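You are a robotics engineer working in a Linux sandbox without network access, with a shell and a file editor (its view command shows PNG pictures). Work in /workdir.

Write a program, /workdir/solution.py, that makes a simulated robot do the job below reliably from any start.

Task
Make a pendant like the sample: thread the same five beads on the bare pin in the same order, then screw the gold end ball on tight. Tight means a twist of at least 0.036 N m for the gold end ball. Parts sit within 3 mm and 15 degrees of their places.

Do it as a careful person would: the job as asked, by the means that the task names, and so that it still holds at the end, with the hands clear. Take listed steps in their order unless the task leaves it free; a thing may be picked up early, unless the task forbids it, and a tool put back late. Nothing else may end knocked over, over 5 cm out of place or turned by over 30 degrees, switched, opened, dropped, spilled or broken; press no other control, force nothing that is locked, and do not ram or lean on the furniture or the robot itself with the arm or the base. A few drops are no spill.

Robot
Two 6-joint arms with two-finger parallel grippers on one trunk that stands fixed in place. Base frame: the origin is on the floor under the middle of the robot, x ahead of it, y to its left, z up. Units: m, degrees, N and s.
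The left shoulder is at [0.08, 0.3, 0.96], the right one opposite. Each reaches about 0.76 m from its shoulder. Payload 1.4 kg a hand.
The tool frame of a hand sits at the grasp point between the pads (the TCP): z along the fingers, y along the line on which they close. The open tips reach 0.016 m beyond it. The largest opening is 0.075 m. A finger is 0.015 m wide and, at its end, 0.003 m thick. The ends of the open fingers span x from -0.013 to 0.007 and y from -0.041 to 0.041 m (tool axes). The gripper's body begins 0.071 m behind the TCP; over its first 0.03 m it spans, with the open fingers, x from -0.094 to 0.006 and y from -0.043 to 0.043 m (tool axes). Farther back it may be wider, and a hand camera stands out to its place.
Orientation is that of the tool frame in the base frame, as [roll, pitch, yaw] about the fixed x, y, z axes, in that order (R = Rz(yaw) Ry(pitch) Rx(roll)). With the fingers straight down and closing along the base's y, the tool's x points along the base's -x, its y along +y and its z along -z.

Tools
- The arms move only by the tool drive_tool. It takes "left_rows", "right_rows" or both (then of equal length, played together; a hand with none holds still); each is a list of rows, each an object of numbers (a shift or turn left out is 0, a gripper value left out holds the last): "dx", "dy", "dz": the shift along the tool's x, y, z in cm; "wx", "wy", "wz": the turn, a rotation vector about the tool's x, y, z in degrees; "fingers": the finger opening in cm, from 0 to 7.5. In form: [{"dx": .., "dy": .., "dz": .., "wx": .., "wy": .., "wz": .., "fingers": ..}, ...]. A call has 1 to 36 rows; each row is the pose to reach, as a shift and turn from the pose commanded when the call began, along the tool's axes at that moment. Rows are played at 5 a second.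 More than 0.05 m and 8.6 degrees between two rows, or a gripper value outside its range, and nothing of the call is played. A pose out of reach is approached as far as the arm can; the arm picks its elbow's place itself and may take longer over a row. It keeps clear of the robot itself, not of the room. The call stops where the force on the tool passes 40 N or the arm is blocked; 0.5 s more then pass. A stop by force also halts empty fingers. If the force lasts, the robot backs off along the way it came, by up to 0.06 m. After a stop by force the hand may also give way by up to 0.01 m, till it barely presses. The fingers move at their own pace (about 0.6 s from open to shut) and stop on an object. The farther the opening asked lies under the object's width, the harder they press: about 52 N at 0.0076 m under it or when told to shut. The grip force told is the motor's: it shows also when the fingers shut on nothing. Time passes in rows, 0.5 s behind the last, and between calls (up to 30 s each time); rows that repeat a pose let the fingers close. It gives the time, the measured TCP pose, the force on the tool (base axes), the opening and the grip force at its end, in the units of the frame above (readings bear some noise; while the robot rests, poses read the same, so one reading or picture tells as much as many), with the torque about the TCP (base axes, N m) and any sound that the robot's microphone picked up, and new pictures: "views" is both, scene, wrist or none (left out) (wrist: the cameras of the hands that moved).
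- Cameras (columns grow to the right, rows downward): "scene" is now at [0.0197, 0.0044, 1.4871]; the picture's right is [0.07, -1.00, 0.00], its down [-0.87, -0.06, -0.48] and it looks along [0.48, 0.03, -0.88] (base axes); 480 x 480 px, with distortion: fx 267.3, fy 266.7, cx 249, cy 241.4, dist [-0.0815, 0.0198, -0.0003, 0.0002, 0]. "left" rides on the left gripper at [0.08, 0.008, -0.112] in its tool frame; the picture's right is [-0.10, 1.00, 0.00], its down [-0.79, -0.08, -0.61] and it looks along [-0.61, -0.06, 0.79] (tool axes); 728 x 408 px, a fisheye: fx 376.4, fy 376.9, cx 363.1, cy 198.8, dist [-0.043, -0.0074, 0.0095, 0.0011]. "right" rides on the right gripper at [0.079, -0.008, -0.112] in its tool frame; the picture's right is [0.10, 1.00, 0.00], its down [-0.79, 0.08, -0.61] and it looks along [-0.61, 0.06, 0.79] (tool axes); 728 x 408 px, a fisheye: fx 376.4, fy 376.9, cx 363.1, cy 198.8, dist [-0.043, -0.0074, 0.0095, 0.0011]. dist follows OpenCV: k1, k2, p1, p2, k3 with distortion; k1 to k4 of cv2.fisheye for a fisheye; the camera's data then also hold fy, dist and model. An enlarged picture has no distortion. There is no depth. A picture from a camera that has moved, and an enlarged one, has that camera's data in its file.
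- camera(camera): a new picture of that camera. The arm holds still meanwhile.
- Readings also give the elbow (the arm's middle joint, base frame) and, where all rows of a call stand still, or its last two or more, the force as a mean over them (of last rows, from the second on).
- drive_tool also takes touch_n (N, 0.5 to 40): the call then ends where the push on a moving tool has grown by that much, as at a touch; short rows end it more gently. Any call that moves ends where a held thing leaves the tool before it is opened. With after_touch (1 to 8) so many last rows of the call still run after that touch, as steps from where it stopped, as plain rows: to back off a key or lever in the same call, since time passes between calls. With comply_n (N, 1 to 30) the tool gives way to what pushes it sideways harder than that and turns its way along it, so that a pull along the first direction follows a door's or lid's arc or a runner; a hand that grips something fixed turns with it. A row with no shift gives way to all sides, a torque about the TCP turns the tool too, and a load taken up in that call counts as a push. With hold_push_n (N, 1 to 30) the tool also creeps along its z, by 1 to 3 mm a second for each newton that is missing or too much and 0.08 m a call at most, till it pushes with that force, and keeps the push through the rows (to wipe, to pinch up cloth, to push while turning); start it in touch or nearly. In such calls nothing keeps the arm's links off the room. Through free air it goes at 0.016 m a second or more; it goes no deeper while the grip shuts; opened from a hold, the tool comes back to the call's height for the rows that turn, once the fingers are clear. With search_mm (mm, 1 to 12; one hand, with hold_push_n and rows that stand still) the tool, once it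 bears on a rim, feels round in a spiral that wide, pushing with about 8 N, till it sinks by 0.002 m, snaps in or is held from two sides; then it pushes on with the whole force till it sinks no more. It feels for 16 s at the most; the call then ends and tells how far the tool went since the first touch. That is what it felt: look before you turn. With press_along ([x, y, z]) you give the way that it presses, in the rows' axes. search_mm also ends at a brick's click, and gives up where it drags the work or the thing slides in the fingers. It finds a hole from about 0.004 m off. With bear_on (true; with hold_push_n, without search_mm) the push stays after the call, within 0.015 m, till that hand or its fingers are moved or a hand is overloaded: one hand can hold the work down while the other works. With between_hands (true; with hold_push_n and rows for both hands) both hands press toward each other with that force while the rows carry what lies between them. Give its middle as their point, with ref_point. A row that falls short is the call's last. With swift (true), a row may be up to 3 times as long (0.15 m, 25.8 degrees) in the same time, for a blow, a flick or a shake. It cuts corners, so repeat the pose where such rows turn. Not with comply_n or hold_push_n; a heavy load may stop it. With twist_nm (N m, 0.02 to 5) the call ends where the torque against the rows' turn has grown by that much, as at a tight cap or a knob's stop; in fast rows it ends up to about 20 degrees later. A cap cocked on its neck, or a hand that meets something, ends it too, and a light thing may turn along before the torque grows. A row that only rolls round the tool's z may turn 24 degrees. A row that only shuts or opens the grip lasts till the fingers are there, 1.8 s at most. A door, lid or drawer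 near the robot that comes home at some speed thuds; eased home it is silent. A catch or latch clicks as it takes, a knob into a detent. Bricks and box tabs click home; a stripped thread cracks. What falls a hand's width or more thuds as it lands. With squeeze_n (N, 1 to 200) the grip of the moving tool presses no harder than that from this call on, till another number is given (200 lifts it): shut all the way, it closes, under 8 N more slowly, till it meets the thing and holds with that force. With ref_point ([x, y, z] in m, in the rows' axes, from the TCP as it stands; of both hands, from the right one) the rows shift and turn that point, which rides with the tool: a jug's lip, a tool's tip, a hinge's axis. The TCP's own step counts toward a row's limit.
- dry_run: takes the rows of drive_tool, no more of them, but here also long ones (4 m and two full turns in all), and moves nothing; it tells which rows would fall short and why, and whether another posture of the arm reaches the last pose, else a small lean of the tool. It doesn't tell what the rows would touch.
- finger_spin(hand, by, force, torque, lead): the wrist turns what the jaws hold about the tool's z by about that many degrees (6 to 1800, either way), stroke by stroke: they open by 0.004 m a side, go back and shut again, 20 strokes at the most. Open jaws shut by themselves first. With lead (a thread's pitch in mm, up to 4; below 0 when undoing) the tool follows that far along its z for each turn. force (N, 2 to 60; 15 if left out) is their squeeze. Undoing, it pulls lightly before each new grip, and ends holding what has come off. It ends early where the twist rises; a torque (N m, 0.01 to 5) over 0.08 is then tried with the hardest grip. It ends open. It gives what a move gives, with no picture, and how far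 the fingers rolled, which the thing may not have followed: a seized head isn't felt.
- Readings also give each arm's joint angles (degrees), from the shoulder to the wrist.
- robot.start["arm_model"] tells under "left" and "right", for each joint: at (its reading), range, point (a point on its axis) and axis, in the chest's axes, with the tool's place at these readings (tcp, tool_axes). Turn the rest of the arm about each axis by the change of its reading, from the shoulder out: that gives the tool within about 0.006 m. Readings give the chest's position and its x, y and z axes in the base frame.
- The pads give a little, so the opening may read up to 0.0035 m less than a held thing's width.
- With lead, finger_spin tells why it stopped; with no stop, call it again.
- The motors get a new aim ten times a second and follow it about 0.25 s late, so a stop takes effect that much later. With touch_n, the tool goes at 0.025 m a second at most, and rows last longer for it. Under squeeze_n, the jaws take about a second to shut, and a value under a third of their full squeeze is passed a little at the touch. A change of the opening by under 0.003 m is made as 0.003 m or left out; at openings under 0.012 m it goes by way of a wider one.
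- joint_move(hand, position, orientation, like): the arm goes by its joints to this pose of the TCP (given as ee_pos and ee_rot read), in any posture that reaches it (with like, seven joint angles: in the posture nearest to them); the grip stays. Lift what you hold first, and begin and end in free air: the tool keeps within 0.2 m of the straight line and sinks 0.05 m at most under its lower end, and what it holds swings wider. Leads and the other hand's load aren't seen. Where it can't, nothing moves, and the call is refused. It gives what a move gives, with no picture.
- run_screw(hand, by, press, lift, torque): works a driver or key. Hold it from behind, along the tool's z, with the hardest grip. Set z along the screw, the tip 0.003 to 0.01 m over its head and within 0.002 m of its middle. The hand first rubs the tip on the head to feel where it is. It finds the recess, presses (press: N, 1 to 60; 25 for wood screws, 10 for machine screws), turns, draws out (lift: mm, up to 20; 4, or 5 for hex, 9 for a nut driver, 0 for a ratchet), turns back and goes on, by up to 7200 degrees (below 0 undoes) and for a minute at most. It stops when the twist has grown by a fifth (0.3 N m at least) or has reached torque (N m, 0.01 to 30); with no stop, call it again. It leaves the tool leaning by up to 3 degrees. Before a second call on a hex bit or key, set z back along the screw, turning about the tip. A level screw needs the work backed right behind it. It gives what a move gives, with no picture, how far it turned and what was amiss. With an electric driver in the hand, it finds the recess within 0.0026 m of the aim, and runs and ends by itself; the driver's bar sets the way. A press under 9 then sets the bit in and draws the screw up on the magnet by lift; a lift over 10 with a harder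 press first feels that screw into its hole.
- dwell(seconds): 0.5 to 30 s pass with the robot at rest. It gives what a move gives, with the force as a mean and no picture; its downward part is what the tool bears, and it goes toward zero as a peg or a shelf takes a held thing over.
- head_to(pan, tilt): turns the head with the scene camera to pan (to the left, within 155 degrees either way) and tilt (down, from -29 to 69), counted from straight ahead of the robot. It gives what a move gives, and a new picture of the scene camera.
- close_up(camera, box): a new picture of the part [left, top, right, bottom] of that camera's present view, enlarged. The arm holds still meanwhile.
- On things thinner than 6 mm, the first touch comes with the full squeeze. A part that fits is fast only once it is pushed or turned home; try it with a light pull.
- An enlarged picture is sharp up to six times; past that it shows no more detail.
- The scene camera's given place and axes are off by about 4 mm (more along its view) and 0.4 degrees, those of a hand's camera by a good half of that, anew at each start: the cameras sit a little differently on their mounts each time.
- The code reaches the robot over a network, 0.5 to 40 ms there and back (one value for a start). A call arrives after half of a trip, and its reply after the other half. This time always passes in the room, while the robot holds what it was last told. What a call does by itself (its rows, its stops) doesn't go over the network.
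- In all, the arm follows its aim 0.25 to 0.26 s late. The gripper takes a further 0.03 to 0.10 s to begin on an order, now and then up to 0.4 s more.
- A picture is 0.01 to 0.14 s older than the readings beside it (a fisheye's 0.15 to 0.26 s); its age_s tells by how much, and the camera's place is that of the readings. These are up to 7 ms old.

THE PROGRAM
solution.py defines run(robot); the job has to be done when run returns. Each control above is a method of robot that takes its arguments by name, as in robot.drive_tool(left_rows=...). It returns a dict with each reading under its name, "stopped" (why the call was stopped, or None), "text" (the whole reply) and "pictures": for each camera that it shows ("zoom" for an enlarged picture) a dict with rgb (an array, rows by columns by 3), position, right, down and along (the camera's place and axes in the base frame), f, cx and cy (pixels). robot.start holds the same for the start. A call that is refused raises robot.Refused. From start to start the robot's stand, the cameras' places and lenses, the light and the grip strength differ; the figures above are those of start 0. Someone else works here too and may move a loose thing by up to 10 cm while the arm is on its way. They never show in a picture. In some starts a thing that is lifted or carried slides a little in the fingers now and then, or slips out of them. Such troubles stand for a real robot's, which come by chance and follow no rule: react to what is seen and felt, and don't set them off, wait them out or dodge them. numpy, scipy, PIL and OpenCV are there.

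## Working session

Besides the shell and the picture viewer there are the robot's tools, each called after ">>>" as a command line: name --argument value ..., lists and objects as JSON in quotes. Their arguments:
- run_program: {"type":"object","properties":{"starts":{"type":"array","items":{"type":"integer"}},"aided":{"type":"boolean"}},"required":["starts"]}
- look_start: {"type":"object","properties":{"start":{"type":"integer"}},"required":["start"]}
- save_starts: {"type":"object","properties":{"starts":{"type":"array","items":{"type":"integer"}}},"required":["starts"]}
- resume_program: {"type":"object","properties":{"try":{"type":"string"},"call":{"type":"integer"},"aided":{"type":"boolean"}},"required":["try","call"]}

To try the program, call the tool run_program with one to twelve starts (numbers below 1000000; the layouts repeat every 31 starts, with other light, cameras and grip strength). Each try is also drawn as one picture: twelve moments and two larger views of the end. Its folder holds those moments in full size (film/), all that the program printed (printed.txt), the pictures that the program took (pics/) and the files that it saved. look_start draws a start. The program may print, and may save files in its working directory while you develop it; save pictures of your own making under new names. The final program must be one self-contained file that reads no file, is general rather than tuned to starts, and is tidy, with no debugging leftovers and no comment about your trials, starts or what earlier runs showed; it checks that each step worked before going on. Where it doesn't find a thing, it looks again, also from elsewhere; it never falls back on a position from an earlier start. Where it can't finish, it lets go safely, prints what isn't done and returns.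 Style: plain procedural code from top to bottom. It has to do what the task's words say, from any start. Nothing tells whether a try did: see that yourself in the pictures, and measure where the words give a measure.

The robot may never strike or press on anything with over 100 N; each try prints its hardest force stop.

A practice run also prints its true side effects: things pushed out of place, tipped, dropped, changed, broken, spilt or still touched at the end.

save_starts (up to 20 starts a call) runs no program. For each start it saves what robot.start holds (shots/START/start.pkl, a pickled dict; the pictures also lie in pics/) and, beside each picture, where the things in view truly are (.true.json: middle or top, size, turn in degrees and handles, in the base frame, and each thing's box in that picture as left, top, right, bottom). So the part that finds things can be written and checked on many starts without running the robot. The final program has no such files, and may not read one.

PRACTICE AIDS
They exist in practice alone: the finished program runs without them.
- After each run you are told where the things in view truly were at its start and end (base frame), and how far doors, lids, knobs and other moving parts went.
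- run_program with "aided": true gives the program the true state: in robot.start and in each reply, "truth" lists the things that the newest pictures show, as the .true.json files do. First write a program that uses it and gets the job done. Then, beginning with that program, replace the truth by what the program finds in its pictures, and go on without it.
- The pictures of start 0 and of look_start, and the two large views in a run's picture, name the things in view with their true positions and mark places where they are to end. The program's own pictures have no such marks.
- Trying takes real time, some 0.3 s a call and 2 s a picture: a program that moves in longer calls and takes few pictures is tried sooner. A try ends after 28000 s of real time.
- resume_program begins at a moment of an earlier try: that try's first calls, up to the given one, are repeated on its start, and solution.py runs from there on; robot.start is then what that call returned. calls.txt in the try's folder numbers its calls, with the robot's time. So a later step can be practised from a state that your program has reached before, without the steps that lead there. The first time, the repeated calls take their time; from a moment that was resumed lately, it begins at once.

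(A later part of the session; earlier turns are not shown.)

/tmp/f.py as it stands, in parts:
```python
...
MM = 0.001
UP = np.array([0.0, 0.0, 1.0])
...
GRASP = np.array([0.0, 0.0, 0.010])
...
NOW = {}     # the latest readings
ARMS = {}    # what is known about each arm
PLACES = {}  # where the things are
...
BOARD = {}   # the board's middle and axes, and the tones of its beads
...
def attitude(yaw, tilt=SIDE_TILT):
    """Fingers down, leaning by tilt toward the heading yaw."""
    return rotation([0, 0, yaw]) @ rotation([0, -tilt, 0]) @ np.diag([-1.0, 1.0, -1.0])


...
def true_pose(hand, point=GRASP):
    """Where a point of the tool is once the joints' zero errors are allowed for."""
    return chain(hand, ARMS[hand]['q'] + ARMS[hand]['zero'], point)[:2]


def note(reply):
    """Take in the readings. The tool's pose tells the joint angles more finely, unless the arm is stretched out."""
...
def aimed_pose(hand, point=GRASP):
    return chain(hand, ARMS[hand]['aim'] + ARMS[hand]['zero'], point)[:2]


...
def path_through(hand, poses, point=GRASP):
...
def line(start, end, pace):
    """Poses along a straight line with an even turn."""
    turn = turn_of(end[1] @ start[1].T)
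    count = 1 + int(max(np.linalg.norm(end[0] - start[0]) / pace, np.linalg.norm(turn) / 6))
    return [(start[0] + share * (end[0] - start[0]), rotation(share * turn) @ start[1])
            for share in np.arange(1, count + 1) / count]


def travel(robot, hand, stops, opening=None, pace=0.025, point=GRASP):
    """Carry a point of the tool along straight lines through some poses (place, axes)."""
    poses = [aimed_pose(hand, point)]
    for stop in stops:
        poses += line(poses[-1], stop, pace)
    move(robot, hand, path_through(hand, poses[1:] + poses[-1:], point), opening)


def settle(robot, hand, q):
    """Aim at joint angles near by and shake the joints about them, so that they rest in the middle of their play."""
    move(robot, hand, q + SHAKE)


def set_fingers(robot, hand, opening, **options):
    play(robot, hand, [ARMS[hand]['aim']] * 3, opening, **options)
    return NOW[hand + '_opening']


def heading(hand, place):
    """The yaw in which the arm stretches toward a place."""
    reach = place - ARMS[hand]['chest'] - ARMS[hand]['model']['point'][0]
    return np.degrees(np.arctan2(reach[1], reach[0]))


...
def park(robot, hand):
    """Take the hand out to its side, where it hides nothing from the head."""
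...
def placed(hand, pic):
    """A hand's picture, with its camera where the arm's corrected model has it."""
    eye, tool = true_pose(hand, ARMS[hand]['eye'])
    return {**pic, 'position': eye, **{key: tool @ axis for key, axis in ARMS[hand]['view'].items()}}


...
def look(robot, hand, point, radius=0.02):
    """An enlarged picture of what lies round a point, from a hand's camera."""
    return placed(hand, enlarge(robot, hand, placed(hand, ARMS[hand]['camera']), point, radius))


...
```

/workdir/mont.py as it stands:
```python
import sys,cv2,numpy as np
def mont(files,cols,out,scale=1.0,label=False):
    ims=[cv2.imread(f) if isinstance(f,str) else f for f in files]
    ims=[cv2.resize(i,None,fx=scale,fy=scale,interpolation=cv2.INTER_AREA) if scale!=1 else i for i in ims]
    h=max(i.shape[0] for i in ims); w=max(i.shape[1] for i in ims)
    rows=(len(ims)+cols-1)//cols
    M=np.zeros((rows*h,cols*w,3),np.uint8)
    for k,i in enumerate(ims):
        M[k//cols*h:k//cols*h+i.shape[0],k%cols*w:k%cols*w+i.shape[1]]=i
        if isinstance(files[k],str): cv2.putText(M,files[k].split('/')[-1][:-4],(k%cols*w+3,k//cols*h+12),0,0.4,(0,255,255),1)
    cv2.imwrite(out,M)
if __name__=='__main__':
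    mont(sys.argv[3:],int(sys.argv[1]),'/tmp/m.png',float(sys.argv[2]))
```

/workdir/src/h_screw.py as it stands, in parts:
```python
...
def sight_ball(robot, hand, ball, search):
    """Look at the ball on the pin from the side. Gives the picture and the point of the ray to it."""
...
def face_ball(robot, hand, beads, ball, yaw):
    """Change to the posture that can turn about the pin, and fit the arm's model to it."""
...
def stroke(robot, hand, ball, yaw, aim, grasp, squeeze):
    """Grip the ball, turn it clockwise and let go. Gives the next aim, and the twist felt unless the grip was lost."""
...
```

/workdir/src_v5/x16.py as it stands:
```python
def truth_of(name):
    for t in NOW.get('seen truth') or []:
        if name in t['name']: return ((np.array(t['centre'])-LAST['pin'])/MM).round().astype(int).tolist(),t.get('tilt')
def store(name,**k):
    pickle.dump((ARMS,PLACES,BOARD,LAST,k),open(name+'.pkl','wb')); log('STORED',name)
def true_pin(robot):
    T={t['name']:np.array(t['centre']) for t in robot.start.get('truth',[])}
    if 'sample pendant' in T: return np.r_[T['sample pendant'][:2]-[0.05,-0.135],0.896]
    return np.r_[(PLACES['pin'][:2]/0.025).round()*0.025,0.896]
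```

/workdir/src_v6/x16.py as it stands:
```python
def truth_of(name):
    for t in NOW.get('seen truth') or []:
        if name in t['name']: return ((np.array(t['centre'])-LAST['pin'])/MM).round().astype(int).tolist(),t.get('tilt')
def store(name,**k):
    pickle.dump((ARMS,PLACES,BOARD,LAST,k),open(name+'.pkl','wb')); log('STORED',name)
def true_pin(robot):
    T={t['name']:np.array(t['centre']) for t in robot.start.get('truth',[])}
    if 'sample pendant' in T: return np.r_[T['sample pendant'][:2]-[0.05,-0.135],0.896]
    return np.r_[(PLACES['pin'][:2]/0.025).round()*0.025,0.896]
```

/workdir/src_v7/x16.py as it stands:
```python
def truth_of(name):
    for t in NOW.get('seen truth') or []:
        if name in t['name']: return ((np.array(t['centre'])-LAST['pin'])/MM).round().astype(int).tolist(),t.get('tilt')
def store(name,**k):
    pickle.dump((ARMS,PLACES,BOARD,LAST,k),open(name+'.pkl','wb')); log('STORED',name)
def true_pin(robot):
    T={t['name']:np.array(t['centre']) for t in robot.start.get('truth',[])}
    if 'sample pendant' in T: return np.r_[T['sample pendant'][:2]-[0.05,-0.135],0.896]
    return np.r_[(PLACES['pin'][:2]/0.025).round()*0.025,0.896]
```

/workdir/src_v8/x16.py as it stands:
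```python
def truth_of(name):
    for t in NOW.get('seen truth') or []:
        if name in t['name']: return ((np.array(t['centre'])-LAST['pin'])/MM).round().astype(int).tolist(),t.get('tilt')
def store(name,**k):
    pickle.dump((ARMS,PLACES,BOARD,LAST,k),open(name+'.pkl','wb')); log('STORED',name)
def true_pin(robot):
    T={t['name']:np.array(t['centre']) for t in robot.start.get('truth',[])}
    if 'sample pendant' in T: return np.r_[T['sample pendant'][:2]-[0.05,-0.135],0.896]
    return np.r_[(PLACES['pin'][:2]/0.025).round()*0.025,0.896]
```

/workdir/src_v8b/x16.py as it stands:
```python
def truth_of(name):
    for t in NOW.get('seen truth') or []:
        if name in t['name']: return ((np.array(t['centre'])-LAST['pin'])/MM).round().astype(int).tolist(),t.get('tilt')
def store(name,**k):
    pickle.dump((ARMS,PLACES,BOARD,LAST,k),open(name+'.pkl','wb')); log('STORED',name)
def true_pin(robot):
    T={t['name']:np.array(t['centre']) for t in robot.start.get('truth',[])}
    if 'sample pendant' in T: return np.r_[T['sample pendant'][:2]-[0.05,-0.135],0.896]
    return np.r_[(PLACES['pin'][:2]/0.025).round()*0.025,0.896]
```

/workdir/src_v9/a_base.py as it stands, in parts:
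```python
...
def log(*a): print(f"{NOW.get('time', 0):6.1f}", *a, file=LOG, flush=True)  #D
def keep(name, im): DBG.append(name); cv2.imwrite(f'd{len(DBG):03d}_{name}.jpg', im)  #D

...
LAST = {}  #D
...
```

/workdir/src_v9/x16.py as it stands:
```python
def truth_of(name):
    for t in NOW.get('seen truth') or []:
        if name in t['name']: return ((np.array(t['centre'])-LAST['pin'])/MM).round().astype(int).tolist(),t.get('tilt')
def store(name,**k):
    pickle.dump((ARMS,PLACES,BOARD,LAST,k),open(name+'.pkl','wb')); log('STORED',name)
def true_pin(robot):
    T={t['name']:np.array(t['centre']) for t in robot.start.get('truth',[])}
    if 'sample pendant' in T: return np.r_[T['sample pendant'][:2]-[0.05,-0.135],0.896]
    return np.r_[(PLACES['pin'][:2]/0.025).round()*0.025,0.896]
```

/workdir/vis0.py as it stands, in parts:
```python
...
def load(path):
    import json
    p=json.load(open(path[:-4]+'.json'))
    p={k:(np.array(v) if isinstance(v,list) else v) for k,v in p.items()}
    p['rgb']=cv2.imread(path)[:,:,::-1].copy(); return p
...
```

```bash
cd /workdir; cat > src/x24.py <<'EOF'
def yaw_of(name):
    for t in NOW.get('seen truth') or []:
        if name in t['name']: return int(t.get('yaw'))
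def sounds(): return [l for l in NOW['text'].split('\n') if 'sound' in l or 'hear' in l]
_play=play; WATCH=[]
def play(robot,hand,path,opening=None,**o):
    r=_play(robot,hand,path,opening,**o)
    if sounds(): log('SOUND',sounds())
    if WATCH and NOW[hand+'_opening']<0.015:
        mz=NOW[hand+'_moment'][2]; keep_=dict(NOW); look(robot,hand,PLACES['pin']); WATCH.append(f"{yaw_of('gold')}/{mz:.2f}"); NOW.update(keep_)
    return r
def run(robot):
    s={346:'124012',352:'217013',479:'868060'}[int(robot.start['time'])]
    A,P,B,L,k=pickle.load(open(f'/workdir/runs/055_start{s}/placed.pkl','rb'))
    ARMS.update(A); PLACES.update(P); BOARD.update(B); LAST.update(L); hand=k['hand']
    note(robot.dwell(seconds=0.5))
    beads=['green','silver','white','pink','black']
    ball = PLACES['pin'] + 1 * MM * UP
    yaw = heading(hand, ball)
    face_ball(robot, hand, beads, ball, yaw)
    aim, grasp = ball, GRASP
    log('YAW',yaw_of('gold'),yaw_of('black'),yaw_of('bare'))
    log('TRUTH',NOW['seen truth'])
    twists=[]; met=0
    for n in range(40):
        sq=45 if met else 10 if n<4 else 25
        if n==16: store('late',hand=hand,aim=aim)
        WATCH[:]=['']*(n>=17)
        aim, twist = stroke(robot, hand, ball, yaw, aim, grasp, sq)
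        pic=look(robot,hand,ball,0.014)
        log('YAW',n,sq,twist and round(twist,3),yaw_of('gold'),'beads',yaw_of('black'),yaw_of('pink'),yaw_of('bare'),*WATCH, truth_of('gold'), truth_of('black'))
        if n>=15: keep(f'after{n}',cv2.resize(pic['rgb'][...,::-1],(400,400)))
        twists.append(twist)
        if met or (len(twists) > 6 and min(twists[-2:]) > np.median(twists[:-2][:16]) + 0.05): met+=1
        if met>9: break
    park(robot,hand)
EOF
./mk.sh x16.py x24.py && echo ok
```

```text
ok
```

>>> resume_program --try "055_start124012" --call 242 --aided true

```text
start 124012: the program ran to its end; ended at 873 s after 397 calls; force stops 0; side effects: none; picture: runs/059_start124012/film.png
truly, at the start (base frame, m): green glass bead middle [0.455, -0.04, 0.824], turned -90.0 degrees; fluted silver bead middle [0.375, -0.26, 0.823], turned -90.0 degrees; white pearl bead middle [0.38, 0.005, 0.825], turned -90.0 degrees; pink glass bead middle [0.455, 0.005, 0.824], turned -90.0 degrees; black glass bead middle [0.38, -0.085, 0.823], turned -90.0 degrees; gold end ball middle [0.375, -0.305, 0.826], turned -90.0 degrees; sample pendant middle [0.475, -0.285, 0.861], turned -90.0 degrees; red glass bead middle [0.375, -0.215, 0.823], turned -90.0 degrees; bare pendant pin middle [0.425, -0.15, 0.857], turned -90.0 degrees; bead board middle [0.425, -0.15, 0.816], turned -90.0 degrees; terminal zero key middle [0.601, -0.3, 0.827], slid to -0.0 (shut 0.0, open 0.002); terminal clear key middle [0.601, -0.276, 0.827], slid to -0.0 (shut 0.0, open 0.002); terminal enter key middle [0.601, -0.324, 0.827], slid to -0.0 (shut 0.0, open 0.002); terminal eight key middle [0.622, -0.3, 0.827], slid to -0.0 (shut 0.0, open 0.002); terminal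 seven key middle [0.622, -0.276, 0.827], slid to -0.0 (shut 0.0, open 0.002); terminal nine key middle [0.622, -0.324, 0.827], slid to -0.0 (shut 0.0, open 0.002)
truly, at the end (base frame, m): green glass bead middle [0.428, -0.15, 0.841], turned -100.0 degrees; fluted silver bead middle [0.428, -0.149, 0.851], turned -88.0 degrees; white pearl bead middle [0.428, -0.149, 0.862], turned -125.0 degrees; pink glass bead middle [0.428, -0.149, 0.874], turned -125.0 degrees; black glass bead middle [0.428, -0.149, 0.884], turned -158.0 degrees; gold end ball middle [0.428, -0.149, 0.895], turned 5.0 degrees; sample pendant middle [0.476, -0.285, 0.861], turned -91.0 degrees; bare pendant pin middle [0.428, -0.149, 0.857], turned -92.0 degrees; bead board middle [0.428, -0.149, 0.816], turned -91.0 degrees; terminal enter key middle [0.601, -0.324, 0.827], slid to -0.0 (shut 0.0, open 0.002); terminal zero key middle [0.601, -0.3, 0.827], slid to -0.0 (shut 0.0, open 0.002); terminal clear key middle [0.601, -0.276, 0.827], slid to -0.0 (shut 0.0, open 0.002); terminal nine key middle [0.622, -0.324, 0.827], slid to -0.0 (shut 0.0, open 0.002); terminal eight key middle [0.622, -0.3, 0.827], slid to -0.0 (shut 0.0, open 0.002); terminal seven key middle [0.622, -0.276, 0.827], slid to -0.0 (shut 0.0, open 0.002); terminal six key middle [0.643, -0.324, 0.827], slid to -0.0 (shut 0.0, open 0.002)
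truly, parts that move: terminal zero key slides from 0 (shut) to 2 (open) mm: -0 at the start, -0 to -0 on the way, -0 at the end; terminal clear key slides from 0 (shut) to 2 (open) mm: -0 at the start, -0 to -0 on the way, -0 at the end; terminal enter key slides from 0 (shut) to 2 (open) mm: -0 at the start, -0 to -0 on the way, -0 at the end; terminal eight key slides from 0 (shut) to 2 (open) mm: -0 at the start, -0 to -0 on the way, -0 at the end; terminal seven key slides from 0 (shut) to 2 (open) mm: -0 at the start, -0 to -0 on the way, -0 at the end; terminal nine key slides from 0 (shut) to 2 (open) mm: -0 at the start, -0 to -0 on the way, -0 at the end; packing drawer slides from 0 (shut) to 280 (open) mm: 0 at the start, 0 to 0 on the way, 0 at the end; pink ring box lid turns from 0 (shut) to 100 (open) degrees: -0 at the start, -0 to -0 on the way, -0 at the end
```

```bash
cd /workdir; grep -E "YAW|SOUND" runs/059*/dbg.txt | cut -c1-220; grep TRUTH runs/059*/dbg.txt | cut -c1-1500; ls runs/059*/ | grep after
```

```text
 374.8 YAW -71 -100 -90
 390.2 YAW 0 10 0.06 -148 beads -100 -102 -90 ([0, 0, 2], 0) ([-1, 0, -12], 0)
 406.2 YAW 1 10 0.032 135 beads -100 -102 -90 ([0, 0, 2], 0) ([-1, 0, -12], 0)
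 424.7 YAW 2 10 0.06 55 beads -100 -102 -90 ([0, 0, 2], 0) ([-1, 0, -12], 0)
 440.5 YAW 3 10 0.042 -25 beads -100 -102 -90 ([0, 0, 2], 0) ([0, 0, -12], 0)
 455.9 YAW 4 25 0.065 -104 beads -100 -102 -90 ([0, 0, 2], 0) ([0, 0, -12], 0)
 471.5 YAW 5 25 0.035 177 beads -100 -102 -90 ([0, 0, 1], 0) ([0, 0, -12], 0)
 487.3 YAW 6 25 0.058 97 beads -100 -102 -90 ([0, 0, 1], 0) ([0, 0, -12], 0)
 502.9 YAW 7 25 0.048 18 beads -100 -102 -90 ([0, 0, 1], 0) ([0, 0, -12], 0)
 518.7 YAW 8 25 0.028 -61 beads -100 -102 -90 ([0, 0, 1], 0) ([0, 0, -12], 0)
 534.7 YAW 9 25 0.053 -140 beads -100 -102 -90 ([0, 0, 1], 0) ([0, 0, -12], 0)
 550.5 YAW 10 25 0.028 141 beads -100 -102 -90 ([0, 0, 1], 0) ([0, 0, -12], 0)
 566.3 YAW 11 25 0.047 61 beads -100 -102 -90 ([0, 0, 0], 0) ([0, 0, -12], 0)
 587.3 YAW 12 25 0.038 -17 beads -101 -102 -90 ([0, 0, 0], 0) ([1, 0, -12], 0)
 605.8 YAW 13 25 0.048 -96 beads -101 -102 -90 ([0, 0, 0], 0) ([1, 0, -12], 0)
 624.4 YAW 14 25 0.05 -175 beads -102 -102 -90 ([0, 0, 0], 0) ([1, 0, -12], 0)
 640.4 YAW 15 25 0.048 105 beads -135 -104 -90 ([0, 0, 0], 0) ([1, 0, -12], 0)
 656.3 YAW 16 25 0.04 26 beads -135 -104 -90 ([0, 0, 0], 0) ([1, 0, -12], 0)
 672.2 YAW 17 25 0.05 -52 beads -136 -105 -90  26/-0.01 7/0.04 -13/0.07 -32/0.08 -52/0.01 ([1, 0, 0], 0) ([1, 0, -12], 0)
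 687.9 YAW 18 25 0.068 -129 beads -138 -107 -90  -52/-0.04 -72/0.05 -91/0.05 -110/0.05 -129/0.12 ([1, 0, -1], 0) ([1, 0, -12], 0)
 703.8 YAW 19 25 0.1 -156 beads -142 -111 -92  -129/-0.02 -130/0.05 -132/0.18 -152/0.04 -156/0.13 ([1, 0, -1], 0) ([1, 0, -12], 0)
 722.4 YAW 20 25 0.105 157 beads -145 -113 -92  -155/0.03 -164/0.07 178/0.06 159/0.12 156/0.17 ([1, 0, -1], 0) ([1, 0, -12], 0)
 738.0 YAW 21 45 0.188 141 beads -147 -115 -92  158/0.02 155/0.17 148/0.20 144/0.19 140/0.19 ([1, 0, -1], 0) ([1, 0, -12], 0)
 753.6 YAW 22 45 0.135 86 beads -152 -119 -92  142/0.01 122/0.09 103/0.07 91/0.23 85/0.15 ([1, 0, -1], 0) ([1, 0, -12], 0)
 769.5 YAW 23 45 0.15 45 beads -155 -122 -92  87/0.00 79/0.09 59/0.07 52/0.26 43/0.18 ([1, 0, -1], 0) ([1, 0, -12], 0)
 785.1 YAW 24 45 0.175 5 beads -157 -124 -92  45/0.01 25/0.06 6/0.18 4/0.29 5/0.17 ([1, 0, -1], 0) ([2, 0, -12], 0)
 801.0 YAW 25 45 0.238 5 beads -157 -124 -92  7/-0.02 4/0.21 3/0.28 3/0.26 4/0.20 ([2, 0, -1], 0) ([2, 0, -12], 0)
 816.7 YAW 26 45 0.26 5 beads -158 -125 -92  6/0.01 4/0.24 3/0.35 3/0.27 4/0.18 ([2, 0, -1], 0) ([2, 0, -12], 0)
 832.3 YAW 27 45 0.255 5 beads -158 -125 -92  6/0.01 3/0.21 3/0.29 3/0.28 4/0.24 ([2, 0, -1], 0) ([2, 0, -12], 0)
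 848.0 YAW 28 45 0.235 5 beads -158 -124 -92  6/0.03 4/0.16 3/0.28 3/0.29 3/0.21 ([2, 1, -1], 0) ([3, 0, -12], 0)
 863.4 YAW 29 45 0.235 5 beads -158 -125 -92  6/-0.04 3/0.18 3/0.23 3/0.28 3/0.25 ([3, 1, -1], 0) ([3, 1, -12], 0)
 374.8 TRUTH [{'name': 'green glass bead', 'centre': [0.425, -0.15, 0.841], 'size': [0.016, 0.015, 0.011], 'yaw': -96.0, 'tilt': 0, 'foot_top_z': [0.836, 0.847]}, {'name': 'fluted silver bead', 'centre': [0.426, -0.15, 0.851], 'size': [0.015, 0.014, 0.009], 'yaw': -81.0, 'tilt': 0, 'foot_top_z': [0.847, 0.856]}, {'name': 'white pearl bead', 'centre': [0.425, -0.15, 0.862], 'size': [0.017, 0.016, 0.013], 'yaw': -109.0, 'tilt': 0, 'foot_top_z': [0.856, 0.869]}, {'name': 'pink glass bead', 'centre': [0.425, -0.15, 0.874], 'size': [0.016, 0.015, 0.011], 'yaw': -102.0, 'tilt': 0, 'foot_top_z': [0.869, 0.88]}, {'name': 'black glass bead', 'centre': [0.424, -0.15, 0.884], 'size': [0.014, 0.013, 0.009], 'yaw': -100.0, 'tilt': 0, 'foot_top_z': [0.88, 0.889]}, {'name': 'gold end ball', 'centre': [0.425, -0.15, 0.898], 'size': [0.014, 0.014, 0.014], 'yaw': -71.0, 'tilt': 0, 'foot_top_z': [0.892, 0.905]}, {'name': 'bare pendant pin', 'centre': [0.425, -0.15, 0.857], 'size': [0.012, 0.012, 0.077], 'yaw': -90.0, 'tilt': 0, 'foot_top_z': [0.819, 0.896]}, {'name': 'bead board', 'centre': [0.425, -0.15, 0.816], 'size': [0.38, 0.19, 0.033], 'yaw': -90.0, 'tilt': 0, 'foot_top_z': [0.8, 0.833]}, {'name': 'red glass bead', 'centre': [0.375, -0.215, 0.823], 'size': [0.014, 0.013, 0.009], 'yaw': -90.0, 'tilt': 0, 'foot_top_z': [0.819, 0.828]}, {'name': 'blue glass bead', 'centre': [0.38, -0.04, 0.824], 'size': [0.016, 0.015, 0.011], 'yaw': -90.0, 'tilt': 0, 'foot_top_z': [0.819, 0.83]}, {'name': 's
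d030_after15.jpg
d032_after16.jpg
d034_after17.jpg
d036_after18.jpg
d038_after19.jpg
d041_after20.jpg
d043_after21.jpg
d045_after22.jpg
d047_after23.jpg
d049_after24.jpg
d051_after25.jpg
d053_after26.jpg
d055_after27.jpg
d057_after28.jpg
d059_after29.jpg
```

```bash
cd /workdir; grep TRUTH runs/059*/dbg.txt | tr '}' '\n' | grep -E "sample|gold"; ls start0 start0/pics; ls shots | head -3; python3 - <<'EOF'
import json,glob
f=sorted(glob.glob('/workdir/shots/0/pics/*scene*.true.json'))
print(f)
for t in json.load(open(f[0])):
    if any(k in t['name'] for k in('gold','sample','pin','black')): print(t)
EOF
python3 - <<'EOF'
import glob,cv2,sys
sys.path.insert(0,'/workdir')
from mont import mont
fs=sorted(glob.glob('/workdir/runs/059*/d*_after*.jpg'))
ims=[]
for f in fs[1:13]:
    im=cv2.imread(f); cv2.putText(im,f.split('_')[-1],(2,14),0,0.5,(0,255,0)); ims.append(im)
mont(ims,4,'/tmp/m.png',1)
EOF
```

```text
, {'name': 'gold end ball', 'centre': [0.425, -0.15, 0.898], 'size': [0.014, 0.014, 0.014], 'yaw': -71.0, 'tilt': 0, 'foot_top_z': [0.892, 0.905]
, {'name': 'sample pendant', 'centre': [0.475, -0.285, 0.861], 'size': [0.017, 0.016, 0.084], 'yaw': -90.0, 'tilt': 0, 'foot_top_z': [0.819, 0.903]
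start0:
pics

start0/pics:
000_left.json
000_left.png
000_right.json
000_right.png
000_scene.json
000_scene.png
0
1
10
['/workdir/shots/0/pics/000_scene.true.json']Traceback (most recent call last):
  File "<stdin>", line 5, in <module>
  File "<stdin>", line 5, in <genexpr>
TypeError: string indices must be integers, not 'str'
```

View /tmp/m.png

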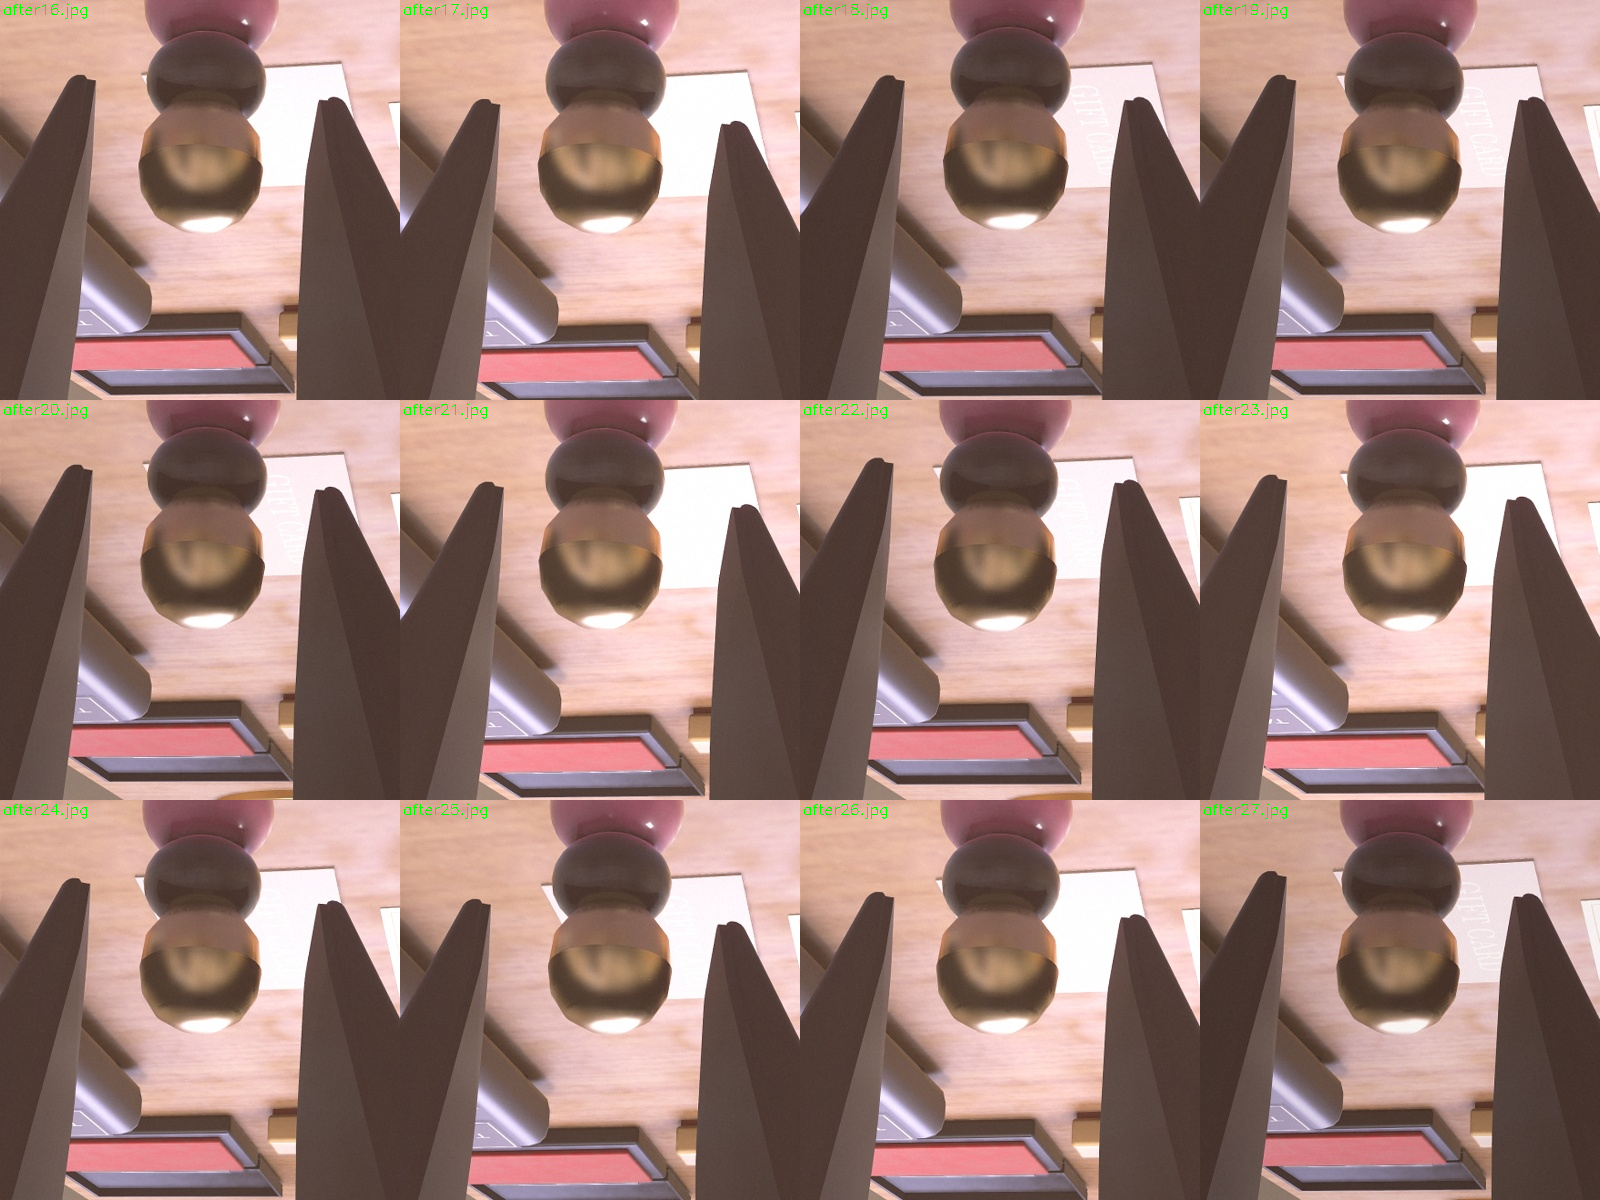

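```bash
cd /workdir; ls -d runs/021* runs/022*; for d in runs/021* runs/022* runs/023*; do echo == $d; grep -E "gold" $d/dbg.txt | grep -vE "  at " | cut -c1-170 | head -50; done
```

```text
runs/021_start7
runs/022_start7
== runs/021_start7
== runs/022_start7
  86.0 before 0 [('gold', [0.0, 0.0, 2.0], -81.0, 0), ('bare', [0.0, 0.0, -39.0], -90.0, 0)] [-1.04 -0.97 -4.58] [-3.3, -2.0, 0.4] [0.0, -0.04, -0.02]
  91.9 after 0 [('gold', [0.0, 0.0, 2.0], -158.0, 0), ('bare', [0.0, 0.0, -39.0], -90.0, 0)]
 101.2 before 1 [('gold', [0.0, 0.0, 2.0], -158.0, 0), ('bare', [0.0, 0.0, -39.0], -90.0, 0)] [-0.12 -0.36 -3.82] [-4.1, -1.4, -0.5] [0.01, -0.05, -0.01]
 107.2 after 1 [('gold', [0.0, 0.0, 2.0], 124.0, 0), ('bare', [0.0, 0.0, -39.0], -90.0, 0)]
 116.0 before 2 [('gold', [2.0, 0.0, 2.0], 124.0, 1), ('bare', [1.0, 0.0, -39.0], -90.0, 1)] [1.69 0.81 0.03] [-2.2, -0.1, 0.2] [-0.04, -0.01, -0.02]
 121.9 after 2 [('gold', [0.0, 0.0, 2.0], 47.0, 0), ('bare', [0.0, 0.0, -39.0], -90.0, 0)]
 131.0 before 3 [('gold', [1.0, 0.0, 2.0], 47.0, 1), ('bare', [0.0, 0.0, -39.0], -90.0, 1)] [ 0.97  0.43 -0.31] [-0.8, 0.2, 0.6] [-0.05, 0.02, 0.02]
 136.8 after 3 [('gold', [0.0, 0.0, 2.0], -30.0, 0), ('bare', [0.0, 0.0, -39.0], -90.0, 0)]
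 145.4 before 4 [('gold', [1.0, 0.0, 2.0], -30.0, 1), ('bare', [0.0, 0.0, -38.0], -90.0, 1)] [ 0.73  0.1  -2.32] [-3.1, -0.9, -0.8] [-0.01, -0.04, -0.01]
 151.2 after 4 [('gold', [0.0, 0.0, 2.0], -110.0, 0), ('bare', [0.0, 0.0, -39.0], -90.0, 0)]
 160.1 before 5 [('gold', [0.0, 0.0, 2.0], -110.0, 0), ('bare', [0.0, 0.0, -39.0], -90.0, 0)] [-0.44  0.64 -5.13] [-3.1, -1.2, -0.3] [-0.04, -0.04, -0.01]
 165.9 after 5 [('gold', [0.0, 0.0, 1.0], 172.0, 0), ('bare', [0.0, 0.0, -39.0], -90.0, 0)]
 174.9 before 6 [('gold', [2.0, 0.0, 1.0], 172.0, 2), ('bare', [1.0, 0.0, -39.0], -90.0, 2)] [2.13 1.14 0.12] [-1.2, -0.5, 0.1] [-0.01, -0.01, 0.02]
 180.8 after 6 [('gold', [0.0, 0.0, 1.0], 94.0, 0), ('bare', [0.0, 0.0, -39.0], -90.0, 0)]
 187.5 before 7 [('gold', [1.0, 0.0, 1.0], 94.0, 0), ('bare', [0.0, 0.0, -39.0], -90.0, 0)] [-0.08  0.09  0.71] [-2.6, -1.0, -0.2] [-0.02, -0.04, 0.01]
 193.4 after 7 [('gold', [0.0, 0.0, 1.0], 16.0, 0), ('bare', [0.0, 0.0, -39.0], -90.0, 0)]
 201.3 before 8 [('gold', [1.0, 0.0, 1.0], 16.0, 1), ('bare', [0.0, 0.0, -39.0], -90.0, 1)] [ 0.45 -0.22 -1.23] [-2.0, -1.2, 0.2] [-0.03, -0.01, -0.03]
 207.1 after 8 [('gold', [0.0, 0.0, 1.0], -63.0, 0), ('bare', [0.0, 0.0, -39.0], -90.0, 0)]
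 217.3 before 9 [('gold', [1.0, 0.0, 1.0], -63.0, 1), ('bare', [1.0, 0.0, -39.0], -90.0, 1)] [ 0.5   0.19 -2.99] [-2.7, -0.3, 0.0] [-0.05, 0.01, -0.04]
 223.1 after 9 [('gold', [0.0, 0.0, 1.0], -141.0, 0), ('bare', [0.0, 0.0, -39.0], -90.0, 0)]
 231.2 before 10 [('gold', [1.0, 0.0, 1.0], -141.0, 1), ('bare', [1.0, 0.0, -39.0], -90.0, 1)] [ 0.94  0.18 -2.4 ] [-2.1, 0.2, 0.4] [0.0, -0.04, -0.01]
 237.0 after 10 [('gold', [0.0, 0.0, 1.0], 142.0, 0), ('bare', [0.0, 0.0, -39.0], -90.0, 0)]
 245.9 before 11 [('gold', [2.0, 0.0, 1.0], 142.0, 2), ('bare', [1.0, 0.0, -39.0], -90.0, 2)] [1.91 0.85 0.52] [-1.1, -0.3, 0.0] [-0.03, -0.01, -0.01]
 251.5 after 11 [('gold', [0.0, 0.0, 0.0], 63.0, 0), ('bare', [0.0, 0.0, -39.0], -90.0, 0)]
== runs/023_start7
 261.9 before 0 6 [('gold', [1.0, 0.0, 1.0], 63.0, 1), ('bare', [0.0, 0.0, -39.0], -90.0, 1)] [0.74 0.6  0.5 ] [-1.9, -0.6, 0.6] [-0.05, -0.01, 0.0]
 271.4 after 0 [('gold', [0.0, 0.0, 0.0], -17.0, 0), ('bare', [0.0, 0.0, -39.0], -92.0, 0)]
 279.7 before 1 6 [('gold', [2.0, 0.0, 0.0], -16.0, 1), ('bare', [1.0, 0.0, -39.0], -90.0, 1)] [1.34 1.9  1.08] [-4.2, -1.8, -0.7] [-0.01, -0.05, -0.01]
 289.1 after 1 [('gold', [0.0, 0.0, 0.0], -94.0, 0), ('bare', [0.0, 0.0, -39.0], -92.0, 0)]
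 297.2 before 2 6 [('gold', [1.0, 0.0, 0.0], -94.0, 1), ('bare', [1.0, 0.0, -39.0], -91.0, 1)] [ 0.4   0.38 -0.48] [-0.5, 1.0, 0.9] [-0.06, 0.04, 0.01]
 306.6 after 2 [('gold', [0.0, 0.0, 0.0], -170.0, 0), ('bare', [0.0, 0.0, -39.0], -92.0, 0)]
 314.7 before 3 6 [('gold', [1.0, 1.0, 0.0], -170.0, 1), ('bare', [1.0, 0.0, -39.0], -91.0, 1)] [0.52 1.01 0.22] [-0.7, 0.3, 1.7] [-0.03, 0.01, -0.02]
 324.2 after 3 [('gold', [0.0, 0.0, 0.0], 110.0, 0), ('bare', [0.0, 0.0, -39.0], -92.0, 0)]
 332.3 before 4 6 [('gold', [1.0, 0.0, 0.0], 112.0, 1), ('bare', [1.0, 0.0, -39.0], -90.0, 1)] [1.04 0.39 1.25] [0.3, 0.7, 0.8] [-0.04, 0.08, -0.01]
 341.7 after 4 [('gold', [0.0, 0.0, 0.0], 32.0, 0), ('bare', [0.0, 0.0, -39.0], -91.0, 0)]
 349.8 before 5 6 [('gold', [1.0, 0.0, 0.0], 33.0, 1), ('bare', [1.0, 0.0, -39.0], -91.0, 1)] [ 0.82 -0.65 -2.02] [-3.6, -1.2, 0.6] [0.01, -0.05, -0.04]
 359.3 after 5 [('gold', [0.0, 0.0, 0.0], -44.0, 0), ('bare', [0.0, 0.0, -39.0], -91.0, 0)]
 367.4 before 6 6 [('gold', [1.0, 0.0, 0.0], -44.0, 1), ('bare', [1.0, 0.0, -39.0], -91.0, 1)] [ 1.02  0.57 -1.18] [-1.2, -0.3, -0.2] [-0.01, -0.02, -0.02]
 376.9 after 6 [('gold', [0.0, 0.0, 0.0], -72.0, 0), ('bare', [0.0, 0.0, -39.0], -91.0, 0)]
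 386.1 before 7 10 [('gold', [0.0, 0.0, 1.0], -72.0, 0), ('bare', [0.0, 0.0, -37.0], -91.0, 0)] [-0.45 -0.07 -4.96] [-3.2, -0.3, 0.3] [0.03, -0.07, -0.01]
 395.6 after 7 [('gold', [0.0, 0.0, 0.0], -80.0, 0), ('bare', [0.0, 0.0, -39.0], -90.0, 0)]
 404.6 before 8 10 [('gold', [1.0, 0.0, 0.0], -80.0, 1), ('bare', [1.0, 0.0, -39.0], -90.0, 1)] [ 1.24  0.99 -0.27] [-0.8, 0.3, 0.6] [-0.06, 0.01, -0.04]
 414.2 after 8 [('gold', [0.0, 0.0, 0.0], -82.0, 0), ('bare', [0.0, 0.0, -39.0], -92.0, 0)]
 422.1 before 9 15 [('gold', [0.0, 0.0, 0.0], -81.0, 0), ('bare', [0.0, 0.0, -39.0], -91.0, 0)] [-0.19  0.52 -2.45] [-2.8, -0.6, 0.6] [0.0, -0.05, -0.05]
 431.5 after 9 [('gold', [0.0, 0.0, 0.0], -82.0, 0), ('bare', [0.0, 0.0, -39.0], -92.0, 0)]
 439.8 before 10 20 [('gold', [1.0, 0.0, 0.0], -81.0, 1), ('bare', [1.0, 0.0, -39.0], -91.0, 1)] [ 0.4  -0.48 -1.19] [-2.0, -0.1, 1.0] [-0.04, -0.01, -0.02]
 449.1 after 10 [('gold', [0.0, 0.0, 0.0], -82.0, 0), ('bare', [0.0, 0.0, -39.0], -92.0, 0)]
 456.6 before 11 30 [('gold', [0.0, 0.0, 0.0], -82.0, 0), ('bare', [0.0, 0.0, -39.0], -92.0, 0)] [-0.09  0.36  0.19] [-0.5, 0.5, 1.7] [-0.04, 0.03, -0.04]
 466.0 after 11 [('gold', [0.0, 0.0, 0.0], -82.0, 0), ('bare', [0.0, 0.0, -39.0], -92.0, 0)]
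 473.3 before 12 50 [('gold', [0.0, 0.0, 0.0], -82.0, 0), ('bare', [0.0, 0.0, -39.0], -92.0, 0)] [-0.49 -0.46  0.87] [-2.7, 0.5, 0.6] [-0.04, 0.02, -0.03]
 482.7 after 12 [('gold', [0.0, 0.0, 0.0], -81.0, 0), ('bare', [0.0, 0.0, -39.0], -91.0, 0)]
```

```bash
cd /workdir; grep STORED runs/059*/dbg.txt; t=$(grep STORED runs/059*/dbg.txt | awk '{print $1}'); grep " $t s" runs/059*/calls.txt; grep -E "^ *[0-9.]+ twist" runs/059*/dbg.txt | cut -c1-200 | tail -18
cat > src/x25.py <<'EOF'
def yaw_of(name):
    for t in NOW.get('seen truth') or []:
        if name in t['name']: return int(t.get('yaw'))
def peek(robot,hand):
    k=dict(NOW); look(robot,hand,PLACES['pin']); s=NOW['seen truth']; r=yaw_of('gold'),truth_of('gold')[0],(truth_of('bare') or [None])[0]; NOW.update(k); NOW['seen truth']=s; return r
def xstroke(robot, hand, ball, yaw, aim, squeeze, dz, turns):
    tool = attitude(yaw + turns[0])
    travel(robot, hand, [(aim, tool)], 0.026)
    for k in range(12):
        settle(robot, hand, path_through(hand, [(aim, tool)])[0])
        miss = sight_ball(robot, hand, ball, 6 * MM)[1] - true_pose(hand, GRASP)[0]
        aim = aim + 0.5 * miss
        if np.linalg.norm(miss[:2]) < (1.5 + 0.1 * k) * MM and abs(miss[2]) < (2 + 0.1 * k) * MM:
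            break
    set_fingers(robot, hand, 0, squeeze_n=squeeze)
    out=[f'{peek(robot,hand)[0]}']
    for turn in turns[1:]:
        poses = line(aimed_pose(hand), (aim + dz * MM * UP, attitude(yaw + turn)), 2 * MM)
        play(robot, hand, path_through(hand, poses + poses[-1:]))
        p=peek(robot,hand)
        out.append(f"{p[0]}/{NOW[hand + '_moment'][2]:.2f}/f{NOW[hand + '_wrist_force'][2]:.1f}/z{p[1][2]}")
    ff=NOW[hand+'_finger_force']
    set_fingers(robot, hand, 0.026)
    log('X',squeeze,ff,dz,*out,'end',*peek(robot,hand),'black',yaw_of('black'))
    return aim
def run(robot):
    A,P,B,L,k=pickle.load(open('/workdir/runs/059_start124012/late.pkl','rb'))
    ARMS.update(A); PLACES.update(P); BOARD.update(B); LAST.update(L); hand=k['hand']; aim=k['aim']
    note(robot.dwell(seconds=0.5))
    ball = PLACES['pin'] + 1 * MM * UP
    yaw = heading(hand, ball)
    F=[40,20,0,-20,-40]
    for n in range(10):
        aim=xstroke(robot,hand,ball,yaw,aim,12,0,F)
    for sq in (3,5,8,12):
        aim=xstroke(robot,hand,ball,yaw,aim,sq,0,[-20,0,20])
    park(robot,hand)
EOF
./mk.sh x16.py x25.py && echo ok
```

```text
 640.4 STORED late
429 640.4 s drive_tool
 585.9 twist 25 [0.03, 0.05, 0.02, 0.05] [-4.0, -2.5, -0.3] [-2.4   1.69 -4.52]
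 604.5 twist 25 [0.06, 0.06, 0.06, 0.01] [-3.9, -1.5, 2.2] [-1.66  1.03 -1.32]
 623.1 twist 25 [0.1, -0.01, 0.06, 0.05] [-4.1, -3.2, 1.4] [-0.99  0.61 -2.52]
 638.7 twist 25 [0.03, 0.04, 0.07, 0.05] [-2.7, -0.6, 0.8] [-1.75  0.81 -5.04]
 654.9 twist 25 [0.02, 0.02, 0.05, 0.07] [-2.9, -2.4, 0.3] [-2.83  0.77 -4.29]
 670.8 twist 25 [0.04, 0.07, 0.08, 0.01] [-3.0, -2.4, 1.5] [-1.81  1.22 -2.43]
 686.7 twist 25 [0.05, 0.05, 0.05, 0.12] [-3.0, -0.8, 0.4] [-1.77  0.65 -3.01]
 702.4 twist 25 [0.05, 0.18, 0.04, 0.13] [-1.5, -2.3, 0.8] [-1.65  0.93 -3.32]
 721.0 twist 25 [0.07, 0.06, 0.12, 0.17] [-1.9, -1.0, 1.4] [-3.61  1.79 -4.55]
 736.6 twist 45 [0.17, 0.2, 0.19, 0.19] [-1.8, -1.4, 0.6] [-1.85  1.86 -3.22]
 752.2 twist 45 [0.09, 0.07, 0.23, 0.15] [-4.2, -3.0, 1.7] [-3.88  1.98 -3.85]
 768.1 twist 45 [0.09, 0.07, 0.26, 0.18] [-2.0, -1.5, 0.4] [-3.05  1.07 -3.66]
 783.7 twist 45 [0.06, 0.18, 0.29, 0.17] [-1.8, -2.0, 1.4] [-3.87  1.37 -4.7 ]
 799.4 twist 45 [0.21, 0.28, 0.26, 0.2] [-3.0, -2.6, 0.5] [-1.81  1.22 -3.79]
 815.3 twist 45 [0.24, 0.35, 0.27, 0.18] [-2.8, -0.8, 2.1] [-4.91  3.03 -4.35]
 831.1 twist 45 [0.21, 0.29, 0.28, 0.24] [-2.1, -1.8, 1.6] [-1.9   1.47 -2.56]
 846.6 twist 45 [0.16, 0.28, 0.29, 0.21] [-3.8, -2.0, 2.1] [-2.65  2.23 -3.8 ]
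 862.2 twist 45 [0.18, 0.23, 0.28, 0.25] [-3.0, -1.9, 0.9] [-3.43  2.14 -3.43]
ok
```

>>> resume_program --try "059_start124012" --call 429 --aided true

```text
start 124012: the program ran to its end; ended at 864 s after 203 calls; force stops 0; side effects: none; picture: runs/060_start124012/film.png
truly, at the start (base frame, m): green glass bead middle [0.455, -0.04, 0.824], turned -90.0 degrees; fluted silver bead middle [0.375, -0.26, 0.823], turned -90.0 degrees; white pearl bead middle [0.38, 0.005, 0.825], turned -90.0 degrees; pink glass bead middle [0.455, 0.005, 0.824], turned -90.0 degrees; black glass bead middle [0.38, -0.085, 0.823], turned -90.0 degrees; gold end ball middle [0.375, -0.305, 0.826], turned -90.0 degrees; sample pendant middle [0.475, -0.285, 0.861], turned -90.0 degrees; red glass bead middle [0.375, -0.215, 0.823], turned -90.0 degrees; bare pendant pin middle [0.425, -0.15, 0.857], turned -90.0 degrees; bead board middle [0.425, -0.15, 0.816], turned -90.0 degrees; terminal zero key middle [0.601, -0.3, 0.827], slid to -0.0 (shut 0.0, open 0.002); terminal clear key middle [0.601, -0.276, 0.827], slid to -0.0 (shut 0.0, open 0.002); terminal enter key middle [0.601, -0.324, 0.827], slid to -0.0 (shut 0.0, open 0.002); terminal eight key middle [0.622, -0.3, 0.827], slid to -0.0 (shut 0.0, open 0.002); terminal seven key middle [0.622, -0.276, 0.827], slid to -0.0 (shut 0.0, open 0.002); terminal nine key middle [0.622, -0.324, 0.827], slid to -0.0 (shut 0.0, open 0.002)
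truly, at the end (base frame, m): green glass bead middle [0.426, -0.15, 0.841], turned -97.0 degrees; fluted silver bead middle [0.426, -0.15, 0.851], turned -84.0 degrees; white pearl bead middle [0.426, -0.15, 0.862], turned -115.0 degrees; pink glass bead middle [0.426, -0.15, 0.874], turned -115.0 degrees; black glass bead middle [0.426, -0.15, 0.884], turned -147.0 degrees; gold end ball middle [0.426, -0.15, 0.895], turned 141.0 degrees; sample pendant middle [0.476, -0.285, 0.861], turned -90.0 degrees; red glass bead middle [0.376, -0.215, 0.823], turned -90.0 degrees; bead board middle [0.426, -0.15, 0.816], turned -90.0 degrees; terminal enter key middle [0.601, -0.324, 0.827], slid to -0.0 (shut 0.0, open 0.002); terminal zero key middle [0.601, -0.3, 0.827], slid to -0.0 (shut 0.0, open 0.002); terminal clear key middle [0.601, -0.276, 0.827], slid to -0.0 (shut 0.0, open 0.002); terminal nine key middle [0.622, -0.324, 0.827], slid to -0.0 (shut 0.0, open 0.002); terminal eight key middle [0.622, -0.3, 0.827], slid to -0.0 (shut 0.0, open 0.002); terminal seven key middle [0.622, -0.276, 0.827], slid to -0.0 (shut 0.0, open 0.002); terminal six key middle [0.643, -0.324, 0.827], slid to -0.0 (shut 0.0, open 0.002)
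truly, parts that move: terminal zero key slides from 0 (shut) to 2 (open) mm: -0 at the start, -0 to -0 on the way, -0 at the end; terminal clear key slides from 0 (shut) to 2 (open) mm: -0 at the start, -0 to -0 on the way, -0 at the end; terminal enter key slides from 0 (shut) to 2 (open) mm: -0 at the start, -0 to -0 on the way, -0 at the end; terminal eight key slides from 0 (shut) to 2 (open) mm: -0 at the start, -0 to -0 on the way, -0 at the end; terminal seven key slides from 0 (shut) to 2 (open) mm: -0 at the start, -0 to -0 on the way, -0 at the end; terminal nine key slides from 0 (shut) to 2 (open) mm: -0 at the start, -0 to -0 on the way, -0 at the end; terminal six key slides from 0 (shut) to 2 (open) mm: -0 at the start, -0 to -0 on the way, -0 at the end
```

```bash
cd /workdir; grep -E " X " runs/060*/dbg.txt | cut -c1-250
```

```text
 657.5 X 12 10.4 0 105 85/0.05/f1.2/z0 66/0.03/f1.7/z0 46/0.02/f-0.7/z0 26/0.01/f-0.8/z0 end 26 [0, 0, 0] None black -135
 673.7 X 12 9.7 0 26 9/0.03/f2.2/z0 -10/0.06/f2.3/z0 -29/0.05/f-0.6/z0 -47/0.05/f-0.8/z0 end -47 [0, 0, 0] None black -136
 689.7 X 12 10.1 0 -47 -66/0.06/f1.9/z0 -81/0.09/f-0.2/z0 -90/0.09/f-0.9/z0 -90/0.06/f-1.0/z0 end -89 [1, 0, 0] None black -139
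 705.8 X 12 11.2 0 -89 -91/0.01/f1.9/z0 -95/0.00/f1.3/z-1 -101/0.07/f-1.1/z0 -101/0.05/f-1.5/z0 end -101 [1, 0, -1] None black -141
 727.4 X 12 11.1 0 -100 -101/0.06/f0.7/z0 -100/0.03/f0.4/z0 -103/0.09/f0.3/z0 -103/0.06/f-0.9/z0 end -103 [1, 0, -1] None black -142
 743.5 X 12 15.0 0 -102 -122/0.02/f1.5/z-1 -139/0.08/f0.1/z0 -156/0.06/f-1.4/z-1 -164/0.09/f-0.6/z0 end -164 [1, 0, -1] None black -145
 759.7 X 12 10.9 0 -164 -163/0.07/f1.8/z-1 -164/0.08/f2.1/z-1 -164/0.06/f-0.4/z0 -164/0.08/f0.5/z0 end -164 [1, 0, -1] None black -145
 775.5 X 12 10.9 0 -163 -162/0.04/f0.4/z-1 -179/0.07/f1.8/z-1 170/0.05/f-1.6/z-1 170/0.05/f-2.4/z0 end 170 [1, 0, -1] None black -146
 791.9 X 12 11.2 0 171 170/0.09/f0.7/z-1 171/0.10/f-0.3/z-1 170/0.11/f-1.3/z0 170/0.05/f-0.7/z0 end 170 [1, 0, -1] None black -146
 808.1 X 12 8.8 0 170 170/0.06/f0.7/z-1 151/0.04/f1.7/z-1 142/0.04/f-1.3/z-1 136/0.10/f-1.2/z-1 end 137 [1, 0, -1] None black -149
 819.0 X 3 3.1 0 137 140/-0.01/f0.4/z-1 142/-0.04/f-1.3/z0 end 141 [1, 0, -1] None black -147
 833.6 X 5 6.6 0 141 142/-0.03/f1.2/z0 141/-0.08/f-0.1/z0 end 141 [1, 0, -1] None black -147
 845.1 X 8 9.5 0 141 143/-0.06/f0.5/z0 142/-0.09/f0.5/z0 end 142 [1, 0, -1] None black -146
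 856.6 X 12 10.1 0 142 143/-0.04/f0.4/z0 142/-0.07/f-0.2/z0 end 141 [1, 0, -1] None black -147
```

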